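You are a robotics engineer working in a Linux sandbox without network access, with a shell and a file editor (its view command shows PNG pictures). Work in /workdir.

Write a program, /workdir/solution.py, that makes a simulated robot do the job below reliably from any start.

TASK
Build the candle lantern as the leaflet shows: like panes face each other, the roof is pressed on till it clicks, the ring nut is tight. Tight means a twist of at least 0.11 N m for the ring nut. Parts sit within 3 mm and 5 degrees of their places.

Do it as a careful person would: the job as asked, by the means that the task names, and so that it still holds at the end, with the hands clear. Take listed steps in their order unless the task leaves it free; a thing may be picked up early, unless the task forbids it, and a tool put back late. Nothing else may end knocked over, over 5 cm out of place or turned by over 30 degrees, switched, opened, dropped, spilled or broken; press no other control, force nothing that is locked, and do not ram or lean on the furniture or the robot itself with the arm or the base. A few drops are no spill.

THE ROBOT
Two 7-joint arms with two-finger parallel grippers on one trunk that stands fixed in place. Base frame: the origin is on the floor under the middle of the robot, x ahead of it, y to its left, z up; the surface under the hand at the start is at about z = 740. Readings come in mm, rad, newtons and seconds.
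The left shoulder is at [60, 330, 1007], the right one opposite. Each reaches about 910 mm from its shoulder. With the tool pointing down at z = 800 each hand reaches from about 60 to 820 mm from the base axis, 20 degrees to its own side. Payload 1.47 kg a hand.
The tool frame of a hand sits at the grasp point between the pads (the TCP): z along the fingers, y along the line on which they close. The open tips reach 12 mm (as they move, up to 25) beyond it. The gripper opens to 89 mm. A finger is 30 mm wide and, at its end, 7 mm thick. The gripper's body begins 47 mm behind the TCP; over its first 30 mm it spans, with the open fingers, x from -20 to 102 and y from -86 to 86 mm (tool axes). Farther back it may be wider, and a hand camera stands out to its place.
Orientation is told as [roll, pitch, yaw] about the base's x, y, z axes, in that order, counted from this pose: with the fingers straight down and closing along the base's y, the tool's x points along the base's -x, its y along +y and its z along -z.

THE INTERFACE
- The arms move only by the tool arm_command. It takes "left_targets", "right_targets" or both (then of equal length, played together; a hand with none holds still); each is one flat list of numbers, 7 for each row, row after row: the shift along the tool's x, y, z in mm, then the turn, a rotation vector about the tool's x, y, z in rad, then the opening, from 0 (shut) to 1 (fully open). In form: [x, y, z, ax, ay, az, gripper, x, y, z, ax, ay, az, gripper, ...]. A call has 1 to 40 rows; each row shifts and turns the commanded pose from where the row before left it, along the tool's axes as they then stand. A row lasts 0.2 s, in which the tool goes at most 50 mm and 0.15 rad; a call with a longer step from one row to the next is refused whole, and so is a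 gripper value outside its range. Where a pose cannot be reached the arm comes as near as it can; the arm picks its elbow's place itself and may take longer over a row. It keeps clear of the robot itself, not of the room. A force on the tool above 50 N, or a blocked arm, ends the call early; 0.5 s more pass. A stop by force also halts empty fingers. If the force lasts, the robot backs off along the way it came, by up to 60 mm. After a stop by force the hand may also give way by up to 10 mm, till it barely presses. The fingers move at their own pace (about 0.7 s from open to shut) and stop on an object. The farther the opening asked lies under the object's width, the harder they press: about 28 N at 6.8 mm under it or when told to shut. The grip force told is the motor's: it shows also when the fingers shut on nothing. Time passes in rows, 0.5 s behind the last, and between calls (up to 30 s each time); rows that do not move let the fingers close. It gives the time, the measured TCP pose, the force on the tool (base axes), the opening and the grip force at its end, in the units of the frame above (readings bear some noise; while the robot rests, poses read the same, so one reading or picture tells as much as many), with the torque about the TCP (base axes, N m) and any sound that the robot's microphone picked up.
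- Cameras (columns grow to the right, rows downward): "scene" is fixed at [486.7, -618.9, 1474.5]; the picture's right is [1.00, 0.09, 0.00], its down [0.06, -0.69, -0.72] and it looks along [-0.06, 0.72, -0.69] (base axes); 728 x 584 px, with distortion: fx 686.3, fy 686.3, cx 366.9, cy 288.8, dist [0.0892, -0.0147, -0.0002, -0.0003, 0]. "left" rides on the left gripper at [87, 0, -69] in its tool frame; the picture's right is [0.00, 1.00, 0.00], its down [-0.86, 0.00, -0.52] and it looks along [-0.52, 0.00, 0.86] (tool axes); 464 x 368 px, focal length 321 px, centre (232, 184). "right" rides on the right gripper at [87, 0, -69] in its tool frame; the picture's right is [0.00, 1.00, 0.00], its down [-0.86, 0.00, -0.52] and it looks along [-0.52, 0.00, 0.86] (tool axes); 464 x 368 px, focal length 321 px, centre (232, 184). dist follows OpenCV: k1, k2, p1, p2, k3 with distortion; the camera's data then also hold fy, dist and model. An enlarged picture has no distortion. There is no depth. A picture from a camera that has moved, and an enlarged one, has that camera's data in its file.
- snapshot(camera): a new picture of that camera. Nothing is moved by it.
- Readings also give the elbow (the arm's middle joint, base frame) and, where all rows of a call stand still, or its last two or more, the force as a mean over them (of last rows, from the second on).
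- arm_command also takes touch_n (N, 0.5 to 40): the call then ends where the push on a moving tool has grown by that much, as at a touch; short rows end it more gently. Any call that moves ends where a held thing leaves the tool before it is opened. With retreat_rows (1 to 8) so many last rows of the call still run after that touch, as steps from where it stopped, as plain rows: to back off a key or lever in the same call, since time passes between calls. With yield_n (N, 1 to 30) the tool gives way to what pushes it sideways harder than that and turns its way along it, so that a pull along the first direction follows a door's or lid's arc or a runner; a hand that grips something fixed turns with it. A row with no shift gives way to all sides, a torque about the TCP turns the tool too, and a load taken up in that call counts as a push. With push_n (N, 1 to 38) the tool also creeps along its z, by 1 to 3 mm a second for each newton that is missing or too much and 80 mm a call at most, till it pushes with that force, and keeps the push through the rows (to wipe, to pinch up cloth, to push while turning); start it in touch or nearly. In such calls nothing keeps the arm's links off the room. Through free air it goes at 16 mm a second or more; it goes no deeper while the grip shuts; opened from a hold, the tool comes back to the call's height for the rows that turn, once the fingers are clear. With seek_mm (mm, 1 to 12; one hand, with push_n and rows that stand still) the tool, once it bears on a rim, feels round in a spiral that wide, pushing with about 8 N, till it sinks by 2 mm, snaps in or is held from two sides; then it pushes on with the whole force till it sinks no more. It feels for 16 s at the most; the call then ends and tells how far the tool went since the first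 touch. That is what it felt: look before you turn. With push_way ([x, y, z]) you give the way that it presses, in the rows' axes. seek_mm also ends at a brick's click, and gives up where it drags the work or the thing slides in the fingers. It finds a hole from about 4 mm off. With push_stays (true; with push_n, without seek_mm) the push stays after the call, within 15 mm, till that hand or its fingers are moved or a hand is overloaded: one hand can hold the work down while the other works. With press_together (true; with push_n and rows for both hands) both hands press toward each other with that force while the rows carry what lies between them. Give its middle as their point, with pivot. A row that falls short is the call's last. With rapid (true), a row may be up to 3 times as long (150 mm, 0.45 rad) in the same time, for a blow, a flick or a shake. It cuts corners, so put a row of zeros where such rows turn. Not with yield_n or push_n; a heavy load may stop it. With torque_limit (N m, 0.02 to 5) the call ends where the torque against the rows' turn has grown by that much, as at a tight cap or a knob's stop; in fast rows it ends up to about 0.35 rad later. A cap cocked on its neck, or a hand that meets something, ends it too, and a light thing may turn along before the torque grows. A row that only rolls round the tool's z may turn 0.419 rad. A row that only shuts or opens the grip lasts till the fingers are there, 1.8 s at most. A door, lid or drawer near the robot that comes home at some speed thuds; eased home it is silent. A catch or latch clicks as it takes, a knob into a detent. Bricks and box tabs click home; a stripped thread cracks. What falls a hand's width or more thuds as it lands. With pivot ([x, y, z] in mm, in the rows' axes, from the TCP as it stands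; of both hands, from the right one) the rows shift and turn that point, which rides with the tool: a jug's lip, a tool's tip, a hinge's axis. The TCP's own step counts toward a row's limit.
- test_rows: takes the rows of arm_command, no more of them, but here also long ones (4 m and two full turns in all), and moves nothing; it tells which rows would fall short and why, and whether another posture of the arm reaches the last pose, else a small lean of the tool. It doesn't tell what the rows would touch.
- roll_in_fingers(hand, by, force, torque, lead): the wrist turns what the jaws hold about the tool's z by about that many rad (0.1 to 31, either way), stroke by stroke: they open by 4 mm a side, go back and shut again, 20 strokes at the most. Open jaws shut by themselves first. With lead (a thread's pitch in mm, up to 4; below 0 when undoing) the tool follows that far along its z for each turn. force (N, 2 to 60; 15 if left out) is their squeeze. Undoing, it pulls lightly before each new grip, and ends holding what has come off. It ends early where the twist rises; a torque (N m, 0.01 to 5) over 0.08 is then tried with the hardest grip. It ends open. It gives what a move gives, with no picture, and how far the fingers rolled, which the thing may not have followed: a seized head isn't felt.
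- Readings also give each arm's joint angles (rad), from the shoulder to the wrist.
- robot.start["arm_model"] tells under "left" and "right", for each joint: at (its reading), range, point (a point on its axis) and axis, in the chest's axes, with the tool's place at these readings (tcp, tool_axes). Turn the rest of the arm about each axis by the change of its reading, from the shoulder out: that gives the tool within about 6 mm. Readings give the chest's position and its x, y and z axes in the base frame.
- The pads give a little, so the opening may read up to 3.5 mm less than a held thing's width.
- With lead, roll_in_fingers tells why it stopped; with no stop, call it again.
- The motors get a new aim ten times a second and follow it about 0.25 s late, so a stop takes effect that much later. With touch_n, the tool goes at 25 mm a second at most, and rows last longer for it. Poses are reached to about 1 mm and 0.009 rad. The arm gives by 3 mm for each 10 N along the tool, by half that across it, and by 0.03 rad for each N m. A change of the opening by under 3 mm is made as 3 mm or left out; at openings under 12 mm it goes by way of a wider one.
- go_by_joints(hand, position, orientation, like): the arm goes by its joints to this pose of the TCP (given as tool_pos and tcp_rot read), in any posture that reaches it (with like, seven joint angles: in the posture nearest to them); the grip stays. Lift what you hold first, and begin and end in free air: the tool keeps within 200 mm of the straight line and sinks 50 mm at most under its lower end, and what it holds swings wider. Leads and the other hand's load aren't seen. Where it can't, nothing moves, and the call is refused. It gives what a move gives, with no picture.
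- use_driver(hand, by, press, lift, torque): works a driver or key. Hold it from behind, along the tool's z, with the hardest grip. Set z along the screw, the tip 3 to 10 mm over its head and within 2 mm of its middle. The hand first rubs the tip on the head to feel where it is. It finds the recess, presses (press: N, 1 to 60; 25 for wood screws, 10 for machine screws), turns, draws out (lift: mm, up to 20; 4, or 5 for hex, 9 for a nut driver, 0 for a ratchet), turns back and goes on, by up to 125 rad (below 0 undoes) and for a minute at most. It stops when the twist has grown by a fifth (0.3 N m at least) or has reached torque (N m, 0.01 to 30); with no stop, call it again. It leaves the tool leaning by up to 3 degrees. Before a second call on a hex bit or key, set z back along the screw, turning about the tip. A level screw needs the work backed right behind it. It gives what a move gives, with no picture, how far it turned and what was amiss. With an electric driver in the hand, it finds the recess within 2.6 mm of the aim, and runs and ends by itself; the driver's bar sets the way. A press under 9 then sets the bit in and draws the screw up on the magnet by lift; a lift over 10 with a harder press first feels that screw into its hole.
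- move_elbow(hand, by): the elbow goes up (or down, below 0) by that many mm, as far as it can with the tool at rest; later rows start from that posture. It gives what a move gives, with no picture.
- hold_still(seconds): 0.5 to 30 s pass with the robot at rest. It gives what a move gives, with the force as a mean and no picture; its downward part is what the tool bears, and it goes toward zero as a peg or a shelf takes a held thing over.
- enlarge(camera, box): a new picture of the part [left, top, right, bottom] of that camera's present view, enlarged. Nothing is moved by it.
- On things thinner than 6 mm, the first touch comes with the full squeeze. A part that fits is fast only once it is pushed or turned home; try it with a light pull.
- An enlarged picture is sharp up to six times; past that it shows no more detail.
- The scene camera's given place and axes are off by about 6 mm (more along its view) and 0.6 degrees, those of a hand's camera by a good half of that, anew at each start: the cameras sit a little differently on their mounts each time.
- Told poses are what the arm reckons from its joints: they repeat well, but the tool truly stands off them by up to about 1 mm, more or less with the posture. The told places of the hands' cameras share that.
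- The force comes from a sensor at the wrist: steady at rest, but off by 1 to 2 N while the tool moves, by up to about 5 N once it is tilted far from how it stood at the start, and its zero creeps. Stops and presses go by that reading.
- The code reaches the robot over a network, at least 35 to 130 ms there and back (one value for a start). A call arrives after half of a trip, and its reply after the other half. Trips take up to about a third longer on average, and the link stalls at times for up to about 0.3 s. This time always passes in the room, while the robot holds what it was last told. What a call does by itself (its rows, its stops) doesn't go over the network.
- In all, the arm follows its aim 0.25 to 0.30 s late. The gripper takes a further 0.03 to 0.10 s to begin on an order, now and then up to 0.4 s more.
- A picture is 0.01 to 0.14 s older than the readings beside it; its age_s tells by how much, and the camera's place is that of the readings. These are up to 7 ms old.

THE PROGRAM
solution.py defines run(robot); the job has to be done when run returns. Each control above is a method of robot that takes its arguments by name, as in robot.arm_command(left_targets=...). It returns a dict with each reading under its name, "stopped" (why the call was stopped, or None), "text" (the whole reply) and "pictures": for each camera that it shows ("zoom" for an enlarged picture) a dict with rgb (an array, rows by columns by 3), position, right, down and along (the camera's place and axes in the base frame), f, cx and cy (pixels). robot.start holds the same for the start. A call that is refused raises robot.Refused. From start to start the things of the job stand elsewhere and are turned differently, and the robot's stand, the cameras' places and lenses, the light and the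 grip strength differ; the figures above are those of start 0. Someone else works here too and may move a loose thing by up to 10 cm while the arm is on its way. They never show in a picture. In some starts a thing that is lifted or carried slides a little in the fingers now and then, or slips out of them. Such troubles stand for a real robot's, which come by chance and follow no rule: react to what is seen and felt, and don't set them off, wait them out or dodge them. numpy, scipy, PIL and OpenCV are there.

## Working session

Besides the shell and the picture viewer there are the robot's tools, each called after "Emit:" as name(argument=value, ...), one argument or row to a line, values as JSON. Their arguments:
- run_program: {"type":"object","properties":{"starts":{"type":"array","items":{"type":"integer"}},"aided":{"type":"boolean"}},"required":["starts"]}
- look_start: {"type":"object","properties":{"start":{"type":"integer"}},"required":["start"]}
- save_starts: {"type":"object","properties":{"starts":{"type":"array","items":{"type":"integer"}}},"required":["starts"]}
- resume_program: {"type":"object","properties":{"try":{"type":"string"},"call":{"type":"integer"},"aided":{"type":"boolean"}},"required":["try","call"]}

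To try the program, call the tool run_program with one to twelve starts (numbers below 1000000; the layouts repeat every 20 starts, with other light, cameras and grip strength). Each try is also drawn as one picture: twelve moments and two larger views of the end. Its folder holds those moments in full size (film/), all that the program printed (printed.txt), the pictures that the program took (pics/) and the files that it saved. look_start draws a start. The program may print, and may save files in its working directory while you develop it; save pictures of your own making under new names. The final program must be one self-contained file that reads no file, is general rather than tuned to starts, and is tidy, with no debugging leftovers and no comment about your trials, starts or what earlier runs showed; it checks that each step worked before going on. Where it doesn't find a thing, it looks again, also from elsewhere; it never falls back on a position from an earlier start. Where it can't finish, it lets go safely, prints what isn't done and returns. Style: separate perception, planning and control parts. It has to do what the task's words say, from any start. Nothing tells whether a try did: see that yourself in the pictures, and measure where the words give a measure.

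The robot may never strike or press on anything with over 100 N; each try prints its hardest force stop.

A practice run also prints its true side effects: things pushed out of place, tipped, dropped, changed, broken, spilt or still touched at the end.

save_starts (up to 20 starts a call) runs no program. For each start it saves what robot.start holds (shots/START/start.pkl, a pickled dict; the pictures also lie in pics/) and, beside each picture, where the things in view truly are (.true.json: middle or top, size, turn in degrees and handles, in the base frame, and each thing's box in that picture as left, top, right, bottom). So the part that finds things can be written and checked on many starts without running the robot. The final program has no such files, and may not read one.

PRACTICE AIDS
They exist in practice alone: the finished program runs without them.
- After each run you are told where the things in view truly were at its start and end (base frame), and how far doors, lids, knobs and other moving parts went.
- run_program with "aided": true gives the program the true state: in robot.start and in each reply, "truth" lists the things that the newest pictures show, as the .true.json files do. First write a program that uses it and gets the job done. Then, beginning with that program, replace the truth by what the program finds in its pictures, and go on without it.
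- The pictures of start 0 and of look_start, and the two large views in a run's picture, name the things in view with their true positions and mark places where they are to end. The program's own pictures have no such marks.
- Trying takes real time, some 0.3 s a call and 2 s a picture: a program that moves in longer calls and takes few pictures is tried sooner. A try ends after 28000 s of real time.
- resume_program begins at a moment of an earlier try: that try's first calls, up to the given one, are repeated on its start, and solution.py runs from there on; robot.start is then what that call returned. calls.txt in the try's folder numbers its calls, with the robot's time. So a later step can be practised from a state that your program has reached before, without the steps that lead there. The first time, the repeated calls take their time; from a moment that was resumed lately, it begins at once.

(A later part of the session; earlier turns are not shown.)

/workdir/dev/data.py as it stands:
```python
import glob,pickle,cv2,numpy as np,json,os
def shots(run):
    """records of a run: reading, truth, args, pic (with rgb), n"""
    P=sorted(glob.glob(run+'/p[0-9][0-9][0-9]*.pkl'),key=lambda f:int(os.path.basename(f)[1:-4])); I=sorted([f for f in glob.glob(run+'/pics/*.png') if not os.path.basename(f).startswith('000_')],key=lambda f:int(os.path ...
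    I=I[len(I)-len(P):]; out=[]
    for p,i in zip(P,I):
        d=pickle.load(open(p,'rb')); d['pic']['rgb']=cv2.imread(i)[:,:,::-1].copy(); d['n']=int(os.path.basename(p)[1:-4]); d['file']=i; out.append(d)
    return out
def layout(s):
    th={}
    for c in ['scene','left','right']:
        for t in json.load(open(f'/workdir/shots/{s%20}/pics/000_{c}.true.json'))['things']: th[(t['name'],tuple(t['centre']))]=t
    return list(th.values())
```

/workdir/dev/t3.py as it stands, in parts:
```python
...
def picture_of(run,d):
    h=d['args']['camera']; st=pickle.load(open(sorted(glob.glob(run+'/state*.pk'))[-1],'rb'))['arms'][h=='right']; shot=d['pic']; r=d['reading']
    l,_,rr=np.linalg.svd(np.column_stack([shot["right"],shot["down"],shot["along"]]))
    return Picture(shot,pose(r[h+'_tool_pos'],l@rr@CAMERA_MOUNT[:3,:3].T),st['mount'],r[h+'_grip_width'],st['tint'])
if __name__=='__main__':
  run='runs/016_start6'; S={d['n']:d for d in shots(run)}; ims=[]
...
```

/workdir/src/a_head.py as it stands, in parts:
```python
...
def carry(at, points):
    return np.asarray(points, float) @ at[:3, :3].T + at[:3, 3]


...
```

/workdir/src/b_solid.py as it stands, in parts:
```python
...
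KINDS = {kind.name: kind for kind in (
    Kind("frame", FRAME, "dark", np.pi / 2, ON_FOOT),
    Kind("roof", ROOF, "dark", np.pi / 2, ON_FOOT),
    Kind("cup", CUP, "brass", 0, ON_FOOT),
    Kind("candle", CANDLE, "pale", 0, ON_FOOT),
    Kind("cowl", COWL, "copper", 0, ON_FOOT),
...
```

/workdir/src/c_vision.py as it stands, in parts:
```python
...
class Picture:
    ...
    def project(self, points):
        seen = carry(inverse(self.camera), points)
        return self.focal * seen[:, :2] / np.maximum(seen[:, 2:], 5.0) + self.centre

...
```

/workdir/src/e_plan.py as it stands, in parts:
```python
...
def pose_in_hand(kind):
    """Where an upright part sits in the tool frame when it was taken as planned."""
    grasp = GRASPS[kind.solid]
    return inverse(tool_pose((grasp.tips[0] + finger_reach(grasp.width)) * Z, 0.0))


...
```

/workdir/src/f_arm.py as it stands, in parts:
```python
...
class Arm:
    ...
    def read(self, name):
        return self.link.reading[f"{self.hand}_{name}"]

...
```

```bash
cd /workdir && sed -n '76,100p' runs/029_start34/log.txt | grep -v "enlarge\|snapshot" | cut -c1-190; echo ...; sed -n '226,256p' runs/029_start34/log.txt | grep -v "enlarge\|snapshot" | cut -c1-190; echo; grep -h -B1 -A1 "STEP lower green pane True excess \(6.3\|10.2\)" runs/029*/log.txt | cut -c1-200; grep -l "STEP lower green pane True excess \(6.3\|10.2\)" runs/029*/log.txt; grep -h "STEP lower \(cup\|cowl\|nut\)" runs/029*/log.txt | grep "excess \(3.6\|18.0\|9.8\)"
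```

```text
      # fit measure_in_hand pale q0.47 n102 d[ 0.27 -0.05  1.15] r[ 0.   -0.06  0.  ] at[464.97  27.83 871.5 ] yaw4.6
      # fit measure_in_hand pale q0.56 n103 d[-0.86  0.06  2.82] r[-0.   -1.34 -0.  ] at[463.56  27.82 869.69] yaw4.6
      # fit measure_in_hand pale q0.36 n105 d[-0.18  0.01  1.42] r[-0.    0.12  0.  ] at[457.82  27.31 871.18] yaw4.6
      # fit measure_in_hand pale q0.46 n102 d[ 0.28 -0.    0.23] r[ 0.   -0.03  0.  ] at[464.94  27.86 867.43] yaw4.6
      # fit measure_in_hand pale q0.48 n105 d[-0.82  0.08  1.47] r[-0.   -1.16 -0.  ] at[463.46  27.83 866.04] yaw4.6
      # fit measure_in_hand pale q0.65 n110 d[ 0.31 -0.06  1.71] r[ 0.    1.12 -0.  ] at[456.32  27.1  865.95] yaw4.6
      # fit measure_in_hand pale q0.57 n104 d[-0.11 -0.06 -0.22] r[ 0.   -0.12  0.  ] at[465.44  27.83 862.88] yaw4.6
      # fit measure_in_hand pale q0.59 n109 d[0.7  0.16 0.36] r[-0.    1.84  0.  ] at[458.76  27.51 862.15] yaw4.6
      # fit measure_in_hand pale q0.60 n109 d[-0.58  0.18  1.02] r[-0.   -0.25  0.  ] at[458.62  27.52 861.56] yaw4.6
      # HELD candle est d[ 2.8 -0.1  6.6] r[ 0.   5.1 -0. ] | true d[-0.6  0.3 16.5] tilt 1 yaw 11
      # fit measure_lantern dark q0.85 n281 d[-0.63 -0.29  0.41] r[-0.    0.   -0.07] at[460.54  27.94 739.67] yaw4.3
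61 71.7 arm_command  Lx5 [459.2, 27.9, 852.3] [0.0, -0.091, 0.077] F[0.1, -0.4, -0.3] T[0.05, 0.02, 0.01] w33.2/27.4 q[0.5, 0.1, -0.1, -2.3]
      # fit measure_in_hand pale q0.55 n113 d[-0.46 -0.02  0.56] r[ 0.   0.3 -0. ] at[459.99  27.89 791.76] yaw4.4
      # fit measure_in_hand pale q0.59 n112 d[1.07 0.02 0.15] r[-0.    2.53  0.  ] at[460.29  27.95 792.06] yaw4.4
      # fit measure_in_hand pale q0.55 n113 d[-0.46 -0.02  0.56] r[ 0.   0.3 -0. ] at[459.99  27.89 791.76] yaw4.4
      # fit measure_in_hand pale q0.50 n112 d[-2.    0.08  2.28] r[-0.   -2.77  0.  ] at[460.68  28.04 790.18] yaw4.4
      # fit measure_in_hand pale q0.63 n114 d[-0.5   0.25  5.31] r[-0.   -1.32 -0.  ] at[466.86  28.69 782.37] yaw4.4
      # fit measure_in_hand pale q0.57 n115 d[-1.58  0.2   5.82] r[-0.   -3.89 -0.  ] at[466.71  28.62 781.86] yaw4.4
      # fit measure_in_hand pale q0.55 n119 d[-1.12 -0.07  2.74] r[ 0.   -1.05 -0.  ] at[458.6   27.73 784.72] yaw4.4
      # fit measure_in_hand pale q0.65 n114 d[-0.57  0.24  0.43] r[-0.   -1.22 -0.  ] at[466.94  28.68 782.26] yaw4.4
      # fit measure_in_hand pale q0.56 n115 d[-1.55  0.19  1.04] r[-0.   -3.75 -0.  ] at[466.87  28.63 781.66] yaw4.4
      # fit measure_in_hand pale q0.36 n126 d[ 1.01 -0.03  1.07] r[ 0.    1.68 -0.  ] at[453.56  27.38 781.37] yaw4.4
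      # HELD candle est d[-1.   0.2 17.1] r[-0.  -0.1 -0. ] | true d[-0.6  0.7 16.3] tilt 5 yaw 12
...
157 221.7 go_by_joints  Rx0 [339.7, -460.4, 1019.6] [0.005, 0.252, -0.698] F[0.5, 0.0, -0.8] T[0.01, 0.09, 0.01] w88.3/0.1 q[-0.1, -0.3, -0.0, -2.8]
158  test_rows  Lx2 {'every row is in reach': ''}
159  test_rows  Lx2 {'every row is in reach': ''}
160  test_rows  Lx2 {'every row is in reach': ''}
      # PLAN green pane left>left wound 0.3/2.2 room 36/60
161 223.7 go_by_joints  Lx0 [474.0, 211.8, 904.3] [0.002, 0.003, 0.0] F[0.3, -0.1, -0.2] T[0.01, 0.04, 0.01] w88.7/0.1 q[0.5, -0.3, -0.0, -2.9]
      # fit measure_thing green q0.73 n89 d[-2.74  0.49 -0.46] r[-0.    0.   -0.19] at[470.73 186.52 745.54] yaw-0.2
163 224.9 arm_command  Lx2 [470.6, 186.2, 873.7] [0.0, 0.004, -0.009] F[0.2, -0.1, -0.5] T[0.02, 0.02, 0.01] w15.5/0.0 q[0.6, -0.2, 0.0, -2.8]
164 227.5 arm_command {'touch_n': 5.0} Lx10 [470.5, 186.3, 823.8] [0.0, 0.004, -0.007] F[0.1, -0.1, -0.2] T[0.02, 0.01, 0.01] w15.5/0.1 q[0.6, -0.2, 0.0, -2.8]
165 228.8 arm_command  Lx2 [470.3, 183.6, 823.9] [-0.01, 0.002, -0.005] F[0.1, -4.8, -0.5] T[-0.26, 0.01, 0.18] w3.1/25.5 q[0.6, -0.2, 0.1, -2.9]
166 230.7 arm_command  Lx6 [470.8, 186.9, 950.4] [0.002, -0.002, -0.005] F[0.2, -0.2, -1.0] T[0.03, 0.03, 0.0] w2.8/25.1 q[0.6, -0.2, -0.0, -2.8]
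167 233.6 go_by_joints  Lx0 [506.6, 30.7, 951.1] [-0.002, 0.005, 1.649] F[0.0, 0.0, -0.7] T[-0.01, 0.0, 0.01] w2.8/24.6 q[0.6, -0.0, 0.0, -0.9]
      # HELD green pane est d[  0.   0. -10.] r[0. 0. 0.] | true d[-2.9 -0.6 -0.7] tilt 0 yaw -0
      # fit measure_lantern dark q0.79 n355 d[-0.17 -0.04  0.04] r[-0.    0.   -0.08] at[460.64  27.6  739.48] yaw4.6
170 235.1 arm_command  Lx3 [506.2, 31.0, 928.3] [0.0, 0.005, 1.647] F[0.0, -0.3, -0.7] T[0.04, 0.0, 0.01] w2.8/25.1 q[0.6, -0.0, 0.0, -0.9]
171 239.5 arm_command {'touch_n': 4.0} Lx19 [506.9, 30.6, 910.0] [-0.002, 0.0, 1.651] F[0.1, -0.7, -0.5] T[0.04, 0.02, 0.07] w2.8/24.5 q[0.6, -0.0, 0.0, -0.9]
172 244.4 arm_command {'touch_n': 8.0} Lx21 [507.1, 30.3, 829.7] [-0.002, 0.002, 1.651] F[-0.8, 0.1, 2.7] T[-0.12, 0.06, 0.03] w2.8/25.1 q[0.6, 0.0, 0.0, -0.9]
173 245.8 arm_command {'touch_n': 5.0} Lx20 [507.1, 30.4, 829.7] [-0.002, 0.002, 1.651] F[0.1, 0.1, 0.1] T[-0.04, 0.03, 0.03] w2.8/25.1 q[0.6, 0.0, -0.0, -0.9] STOP stopped in row 4 (left ha
      # STEP lower green pane True excess 10.2 xy [-0.5 -0.6] load [ 0.1   0.4   0.8  -0.08  0.03  0.02]
      # STEP settle green pane True excess 10.2 xy  load [ 0.1   0.4   0.8  -0.08  0.03  0.02]
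174 247.0 arm_command  Lx2 [507.1, 30.4, 829.7] [-0.002, 0.002, 1.651] F[0.1, 0.1, -0.3] T[-0.02, 0.01, 0.01] w18.0/0.0 q[0.6, 0.0, -0.0, -0.9]
      # ===== roof cpu 7
175 248.6 arm_command  Lx4 [506.6, 30.8, 896.4] [-0.002, 0.002, 1.651] F[0.2, -0.4, -0.6] T[0.05, 0.03, 0.01] w18.0/0.0 q[0.6, 0.0, -0.0, -0.9]
176 251.6 go_by_joints  Lx0 [339.3, 460.3, 1020.1] [0.0, 0.253, 0.703] F[0.4, -0.1, -1.0] T[-0.01, 0.09, -0.01] w18.0/0.0 q[-0.1, -0.3, -0.0, -2.8]
177  test_rows  Rx2 {'every row is in reach': ''}
178  test_rows  Rx3 {'every row is in reach': ''}
179  test_rows  Rx3 {'every row is in reach': ''}
      # PLAN roof right>right wound 1.3/0.6 room 60/60

124 169.2 arm_command {'touch_n': 5.0} Lx21 [436.4, -11.6, 836.5] [-0.003, 0.004, -0.424] F[0.0, 0.2, -0.2] T[-0.03, 0.01, 0.0] w2.8/25.1 q[0.6, 0.2, -0.1, -2.8] STOP stopped in row 7 (left hand): tou
      # STEP lower green pane True excess 6.3 xy [ 0.3 -0.4] load [-0.2   0.3   0.5  -0.05 -0.01  0.  ]
      # STEP settle green pane True excess 6.3 xy  load [-0.2   0.3   0.5  -0.05 -0.01  0.  ]
--
173 245.8 arm_command {'touch_n': 5.0} Lx20 [507.1, 30.4, 829.7] [-0.002, 0.002, 1.651] F[0.1, 0.1, 0.1] T[-0.04, 0.03, 0.03] w2.8/25.1 q[0.6, 0.0, -0.0, -0.9] STOP stopped in row 4 (left hand): touch
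      # STEP lower green pane True excess 10.2 xy [-0.5 -0.6] load [ 0.1   0.4   0.8  -0.08  0.03  0.02]
      # STEP settle green pane True excess 10.2 xy  load [ 0.1   0.4   0.8  -0.08  0.03  0.02]
runs/029_start24/log.txt
runs/029_start34/log.txt
      # STEP lower cup True excess 3.6 xy [0.4 0.1] load [-0.1   0.    0.3   0.01 -0.01  0.  ]
      # STEP lower cowl True excess 18.0 xy [-0.4  0. ] load [ 0.   -0.5   0.2   0.07 -0.01  0.  ]
      # STEP lower nut True excess 9.8 xy [-0.  -0.5] load [ 0.1   0.    0.4  -0.02  0.05  0.  ]
```

```bash
cd /workdir && ls runs/029_start34/fit_0059* runs/029_start34/fit_0062* runs/029_start34/fit_0162* runs/029_start34/fit_0169* | tr '\n' ' ' | sed 's#runs/029_start34/##g'; cat dev/mont.py; grep -h "HELD candle" -B1 runs/029*/log.txt | grep fit | sed 's/.* q\([0-9.]*\) .*/\1/' | tr '\n' ' '; echo; for c in orange green pale brass copper dark; do echo -n "$c: "; grep -h "fit measure_thing $c" runs/029*/log.txt | sed 's/.* q\([0-9.]*\) .*/\1/' | sort -n | tr '\n' ' '; echo; done
```

```text
fit_0059_007.jpg fit_0059_008.jpg fit_0059_009.jpg fit_0059_010.jpg fit_0059_011.jpg fit_0059_012.jpg fit_0059_013.jpg fit_0059_014.jpg fit_0059_015.jpg fit_0059_016.jpg fit_0062_018.jpg fit_0062_019.jpg fit_0062_020.jpg fit_0062_021.jpg fit_0062_022.jpg fit_0062_023.jpg fit_0062_024.jpg fit_0062_025.jpg fit_0062_026.jpg fit_0062_027.jpg fit_0162_037.jpg fit_0169_038.jpg import sys
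from PIL import Image, ImageDraw
out=sys.argv[1]; cols=int(sys.argv[2]); sc=float(sys.argv[3]); fs=sys.argv[4:]
ims=[Image.open(f).convert('RGB') for f in fs]
ims=[i.resize((int(i.width*sc),int(i.height*sc)),Image.LANCZOS) for i in ims]
w=max(i.width for i in ims); h=max(i.height for i in ims)
W=Image.new('RGB',(w*cols,h*((len(ims)+cols-1)//cols)))
for k,i in enumerate(ims):
    ImageDraw.Draw(i).text((2,2),'/'.join(fs[k].split('/')[-2:]),fill=(0,255,255))
    W.paste(i,(w*(k%cols),h*(k//cols)))
W.save(out)
0.97 0.97 0.93 0.93 0.97 0.95 0.93 0.97 0.98 0.97 0.50 0.98 0.96 0.96 0.98 0.97 0.60 0.36 0.94 0.97 0.94 0.95 
orange: 0.95 0.97 0.97 0.97 0.98 0.98 0.98 0.98 0.98 0.98 0.98 0.98 0.98 0.98 0.99 0.99 0.99 0.99 0.99 0.99 0.99 1.00 1.00 
green: 0.73 0.90 0.95 0.96 0.96 0.96 0.96 0.97 0.97 0.98 0.98 0.98 0.98 0.98 0.98 0.98 0.99 0.99 0.99 0.99 0.99 0.99 0.99 1.00 1.00 
pale: 0.89 0.98 0.98 0.99 0.99 0.99 0.99 0.99 0.99 1.00 1.00 
brass: 0.66 0.75 0.78 0.83 0.89 0.91 0.92 0.94 0.96 0.96 0.96 0.96 0.97 0.97 0.97 0.97 0.98 0.98 0.98 0.98 0.98 0.98 0.99 0.99 0.99 0.99 0.99 0.99 0.99 1.00 1.00 
copper: 0.96 0.96 0.97 0.97 0.98 0.98 0.99 0.99 0.99 0.99 1.00 1.00 
dark: 0.97 0.98 0.99 0.99 0.99 0.99 1.00 1.00 1.00 1.00 1.00 1.00 1.00 1.00 
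```

```bash
cd /workdir && R=runs/029_start34; python3 dev/mont.py view/a.png 3 1.0 $R/fit_0059_013.jpg $R/fit_0062_025.jpg $R/fit_0162_037.jpg; grep -n "fit measure_thing brass q0.\(66\|75\|78\)" runs/029*/log.txt | cut -c1-140; grep -n "HELD candle" -B1 runs/029*/log.txt | grep "q0.50" | cut -c1-100
```

```text
runs/029_start22/log.txt:36:      # fit measure_thing brass q0.78 n172 d[-0.02 -0.36 -2.19] r[-0.  0. -0.] at[522.57 406.17 737.81] yaw-0.0
runs/029_start24/log.txt:309:      # fit measure_thing brass q0.75 n306 d[ 0.15  0.38 -0.49] r[-0.   -0.    0.73] at[342.4   23.18 753.11] y
runs/029_start24/log.txt:346:      # fit measure_thing brass q0.66 n290 d[ 1.52 -0.19 -0.41] r[0.   0.   4.72] at[345.48   8.85 753.19] yaw-
runs/029_start28/log.txt-84-      # fit measure_in_hand pale q0.50 n122 d[-1.01  0.01  0.99] r[-0.  
```

View /workdir/view/a.png

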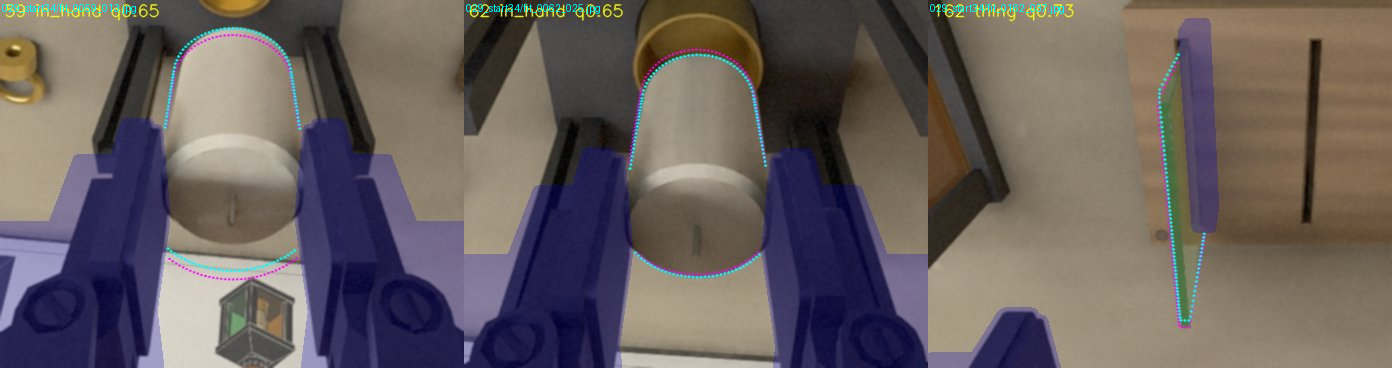

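```bash
cd /workdir && cat > /tmp/v.py <<'E'
exec(open('/workdir/dev/t3.py').read().split("if __name__")[0])
run='runs/029_start34'; S={d['n']:d for d in shots(run)}
p=picture_of(run,S[168]); k=KINDS['green pane']; at=p.tool@pose_in_hand(k)
im=cv2.resize((255*(np.clip(p.rgb,0,255)/255)**.7).astype(np.uint8),None,fx=1.5,fy=1.5,interpolation=cv2.INTER_CUBIC)
for z in (-40,-20,0,3,13,20):
    u,v=(p.project(carry(at,[(-40.5,6,z)]))[0]*1.5).astype(int); cv2.putText(im,f'-{z}',(u,v+4),0,.45,(255,255,0))
cv2.imwrite('view/a.png',im[:,:,::-1])
E
python3 /tmp/v.py
```

```text
(no output)
```

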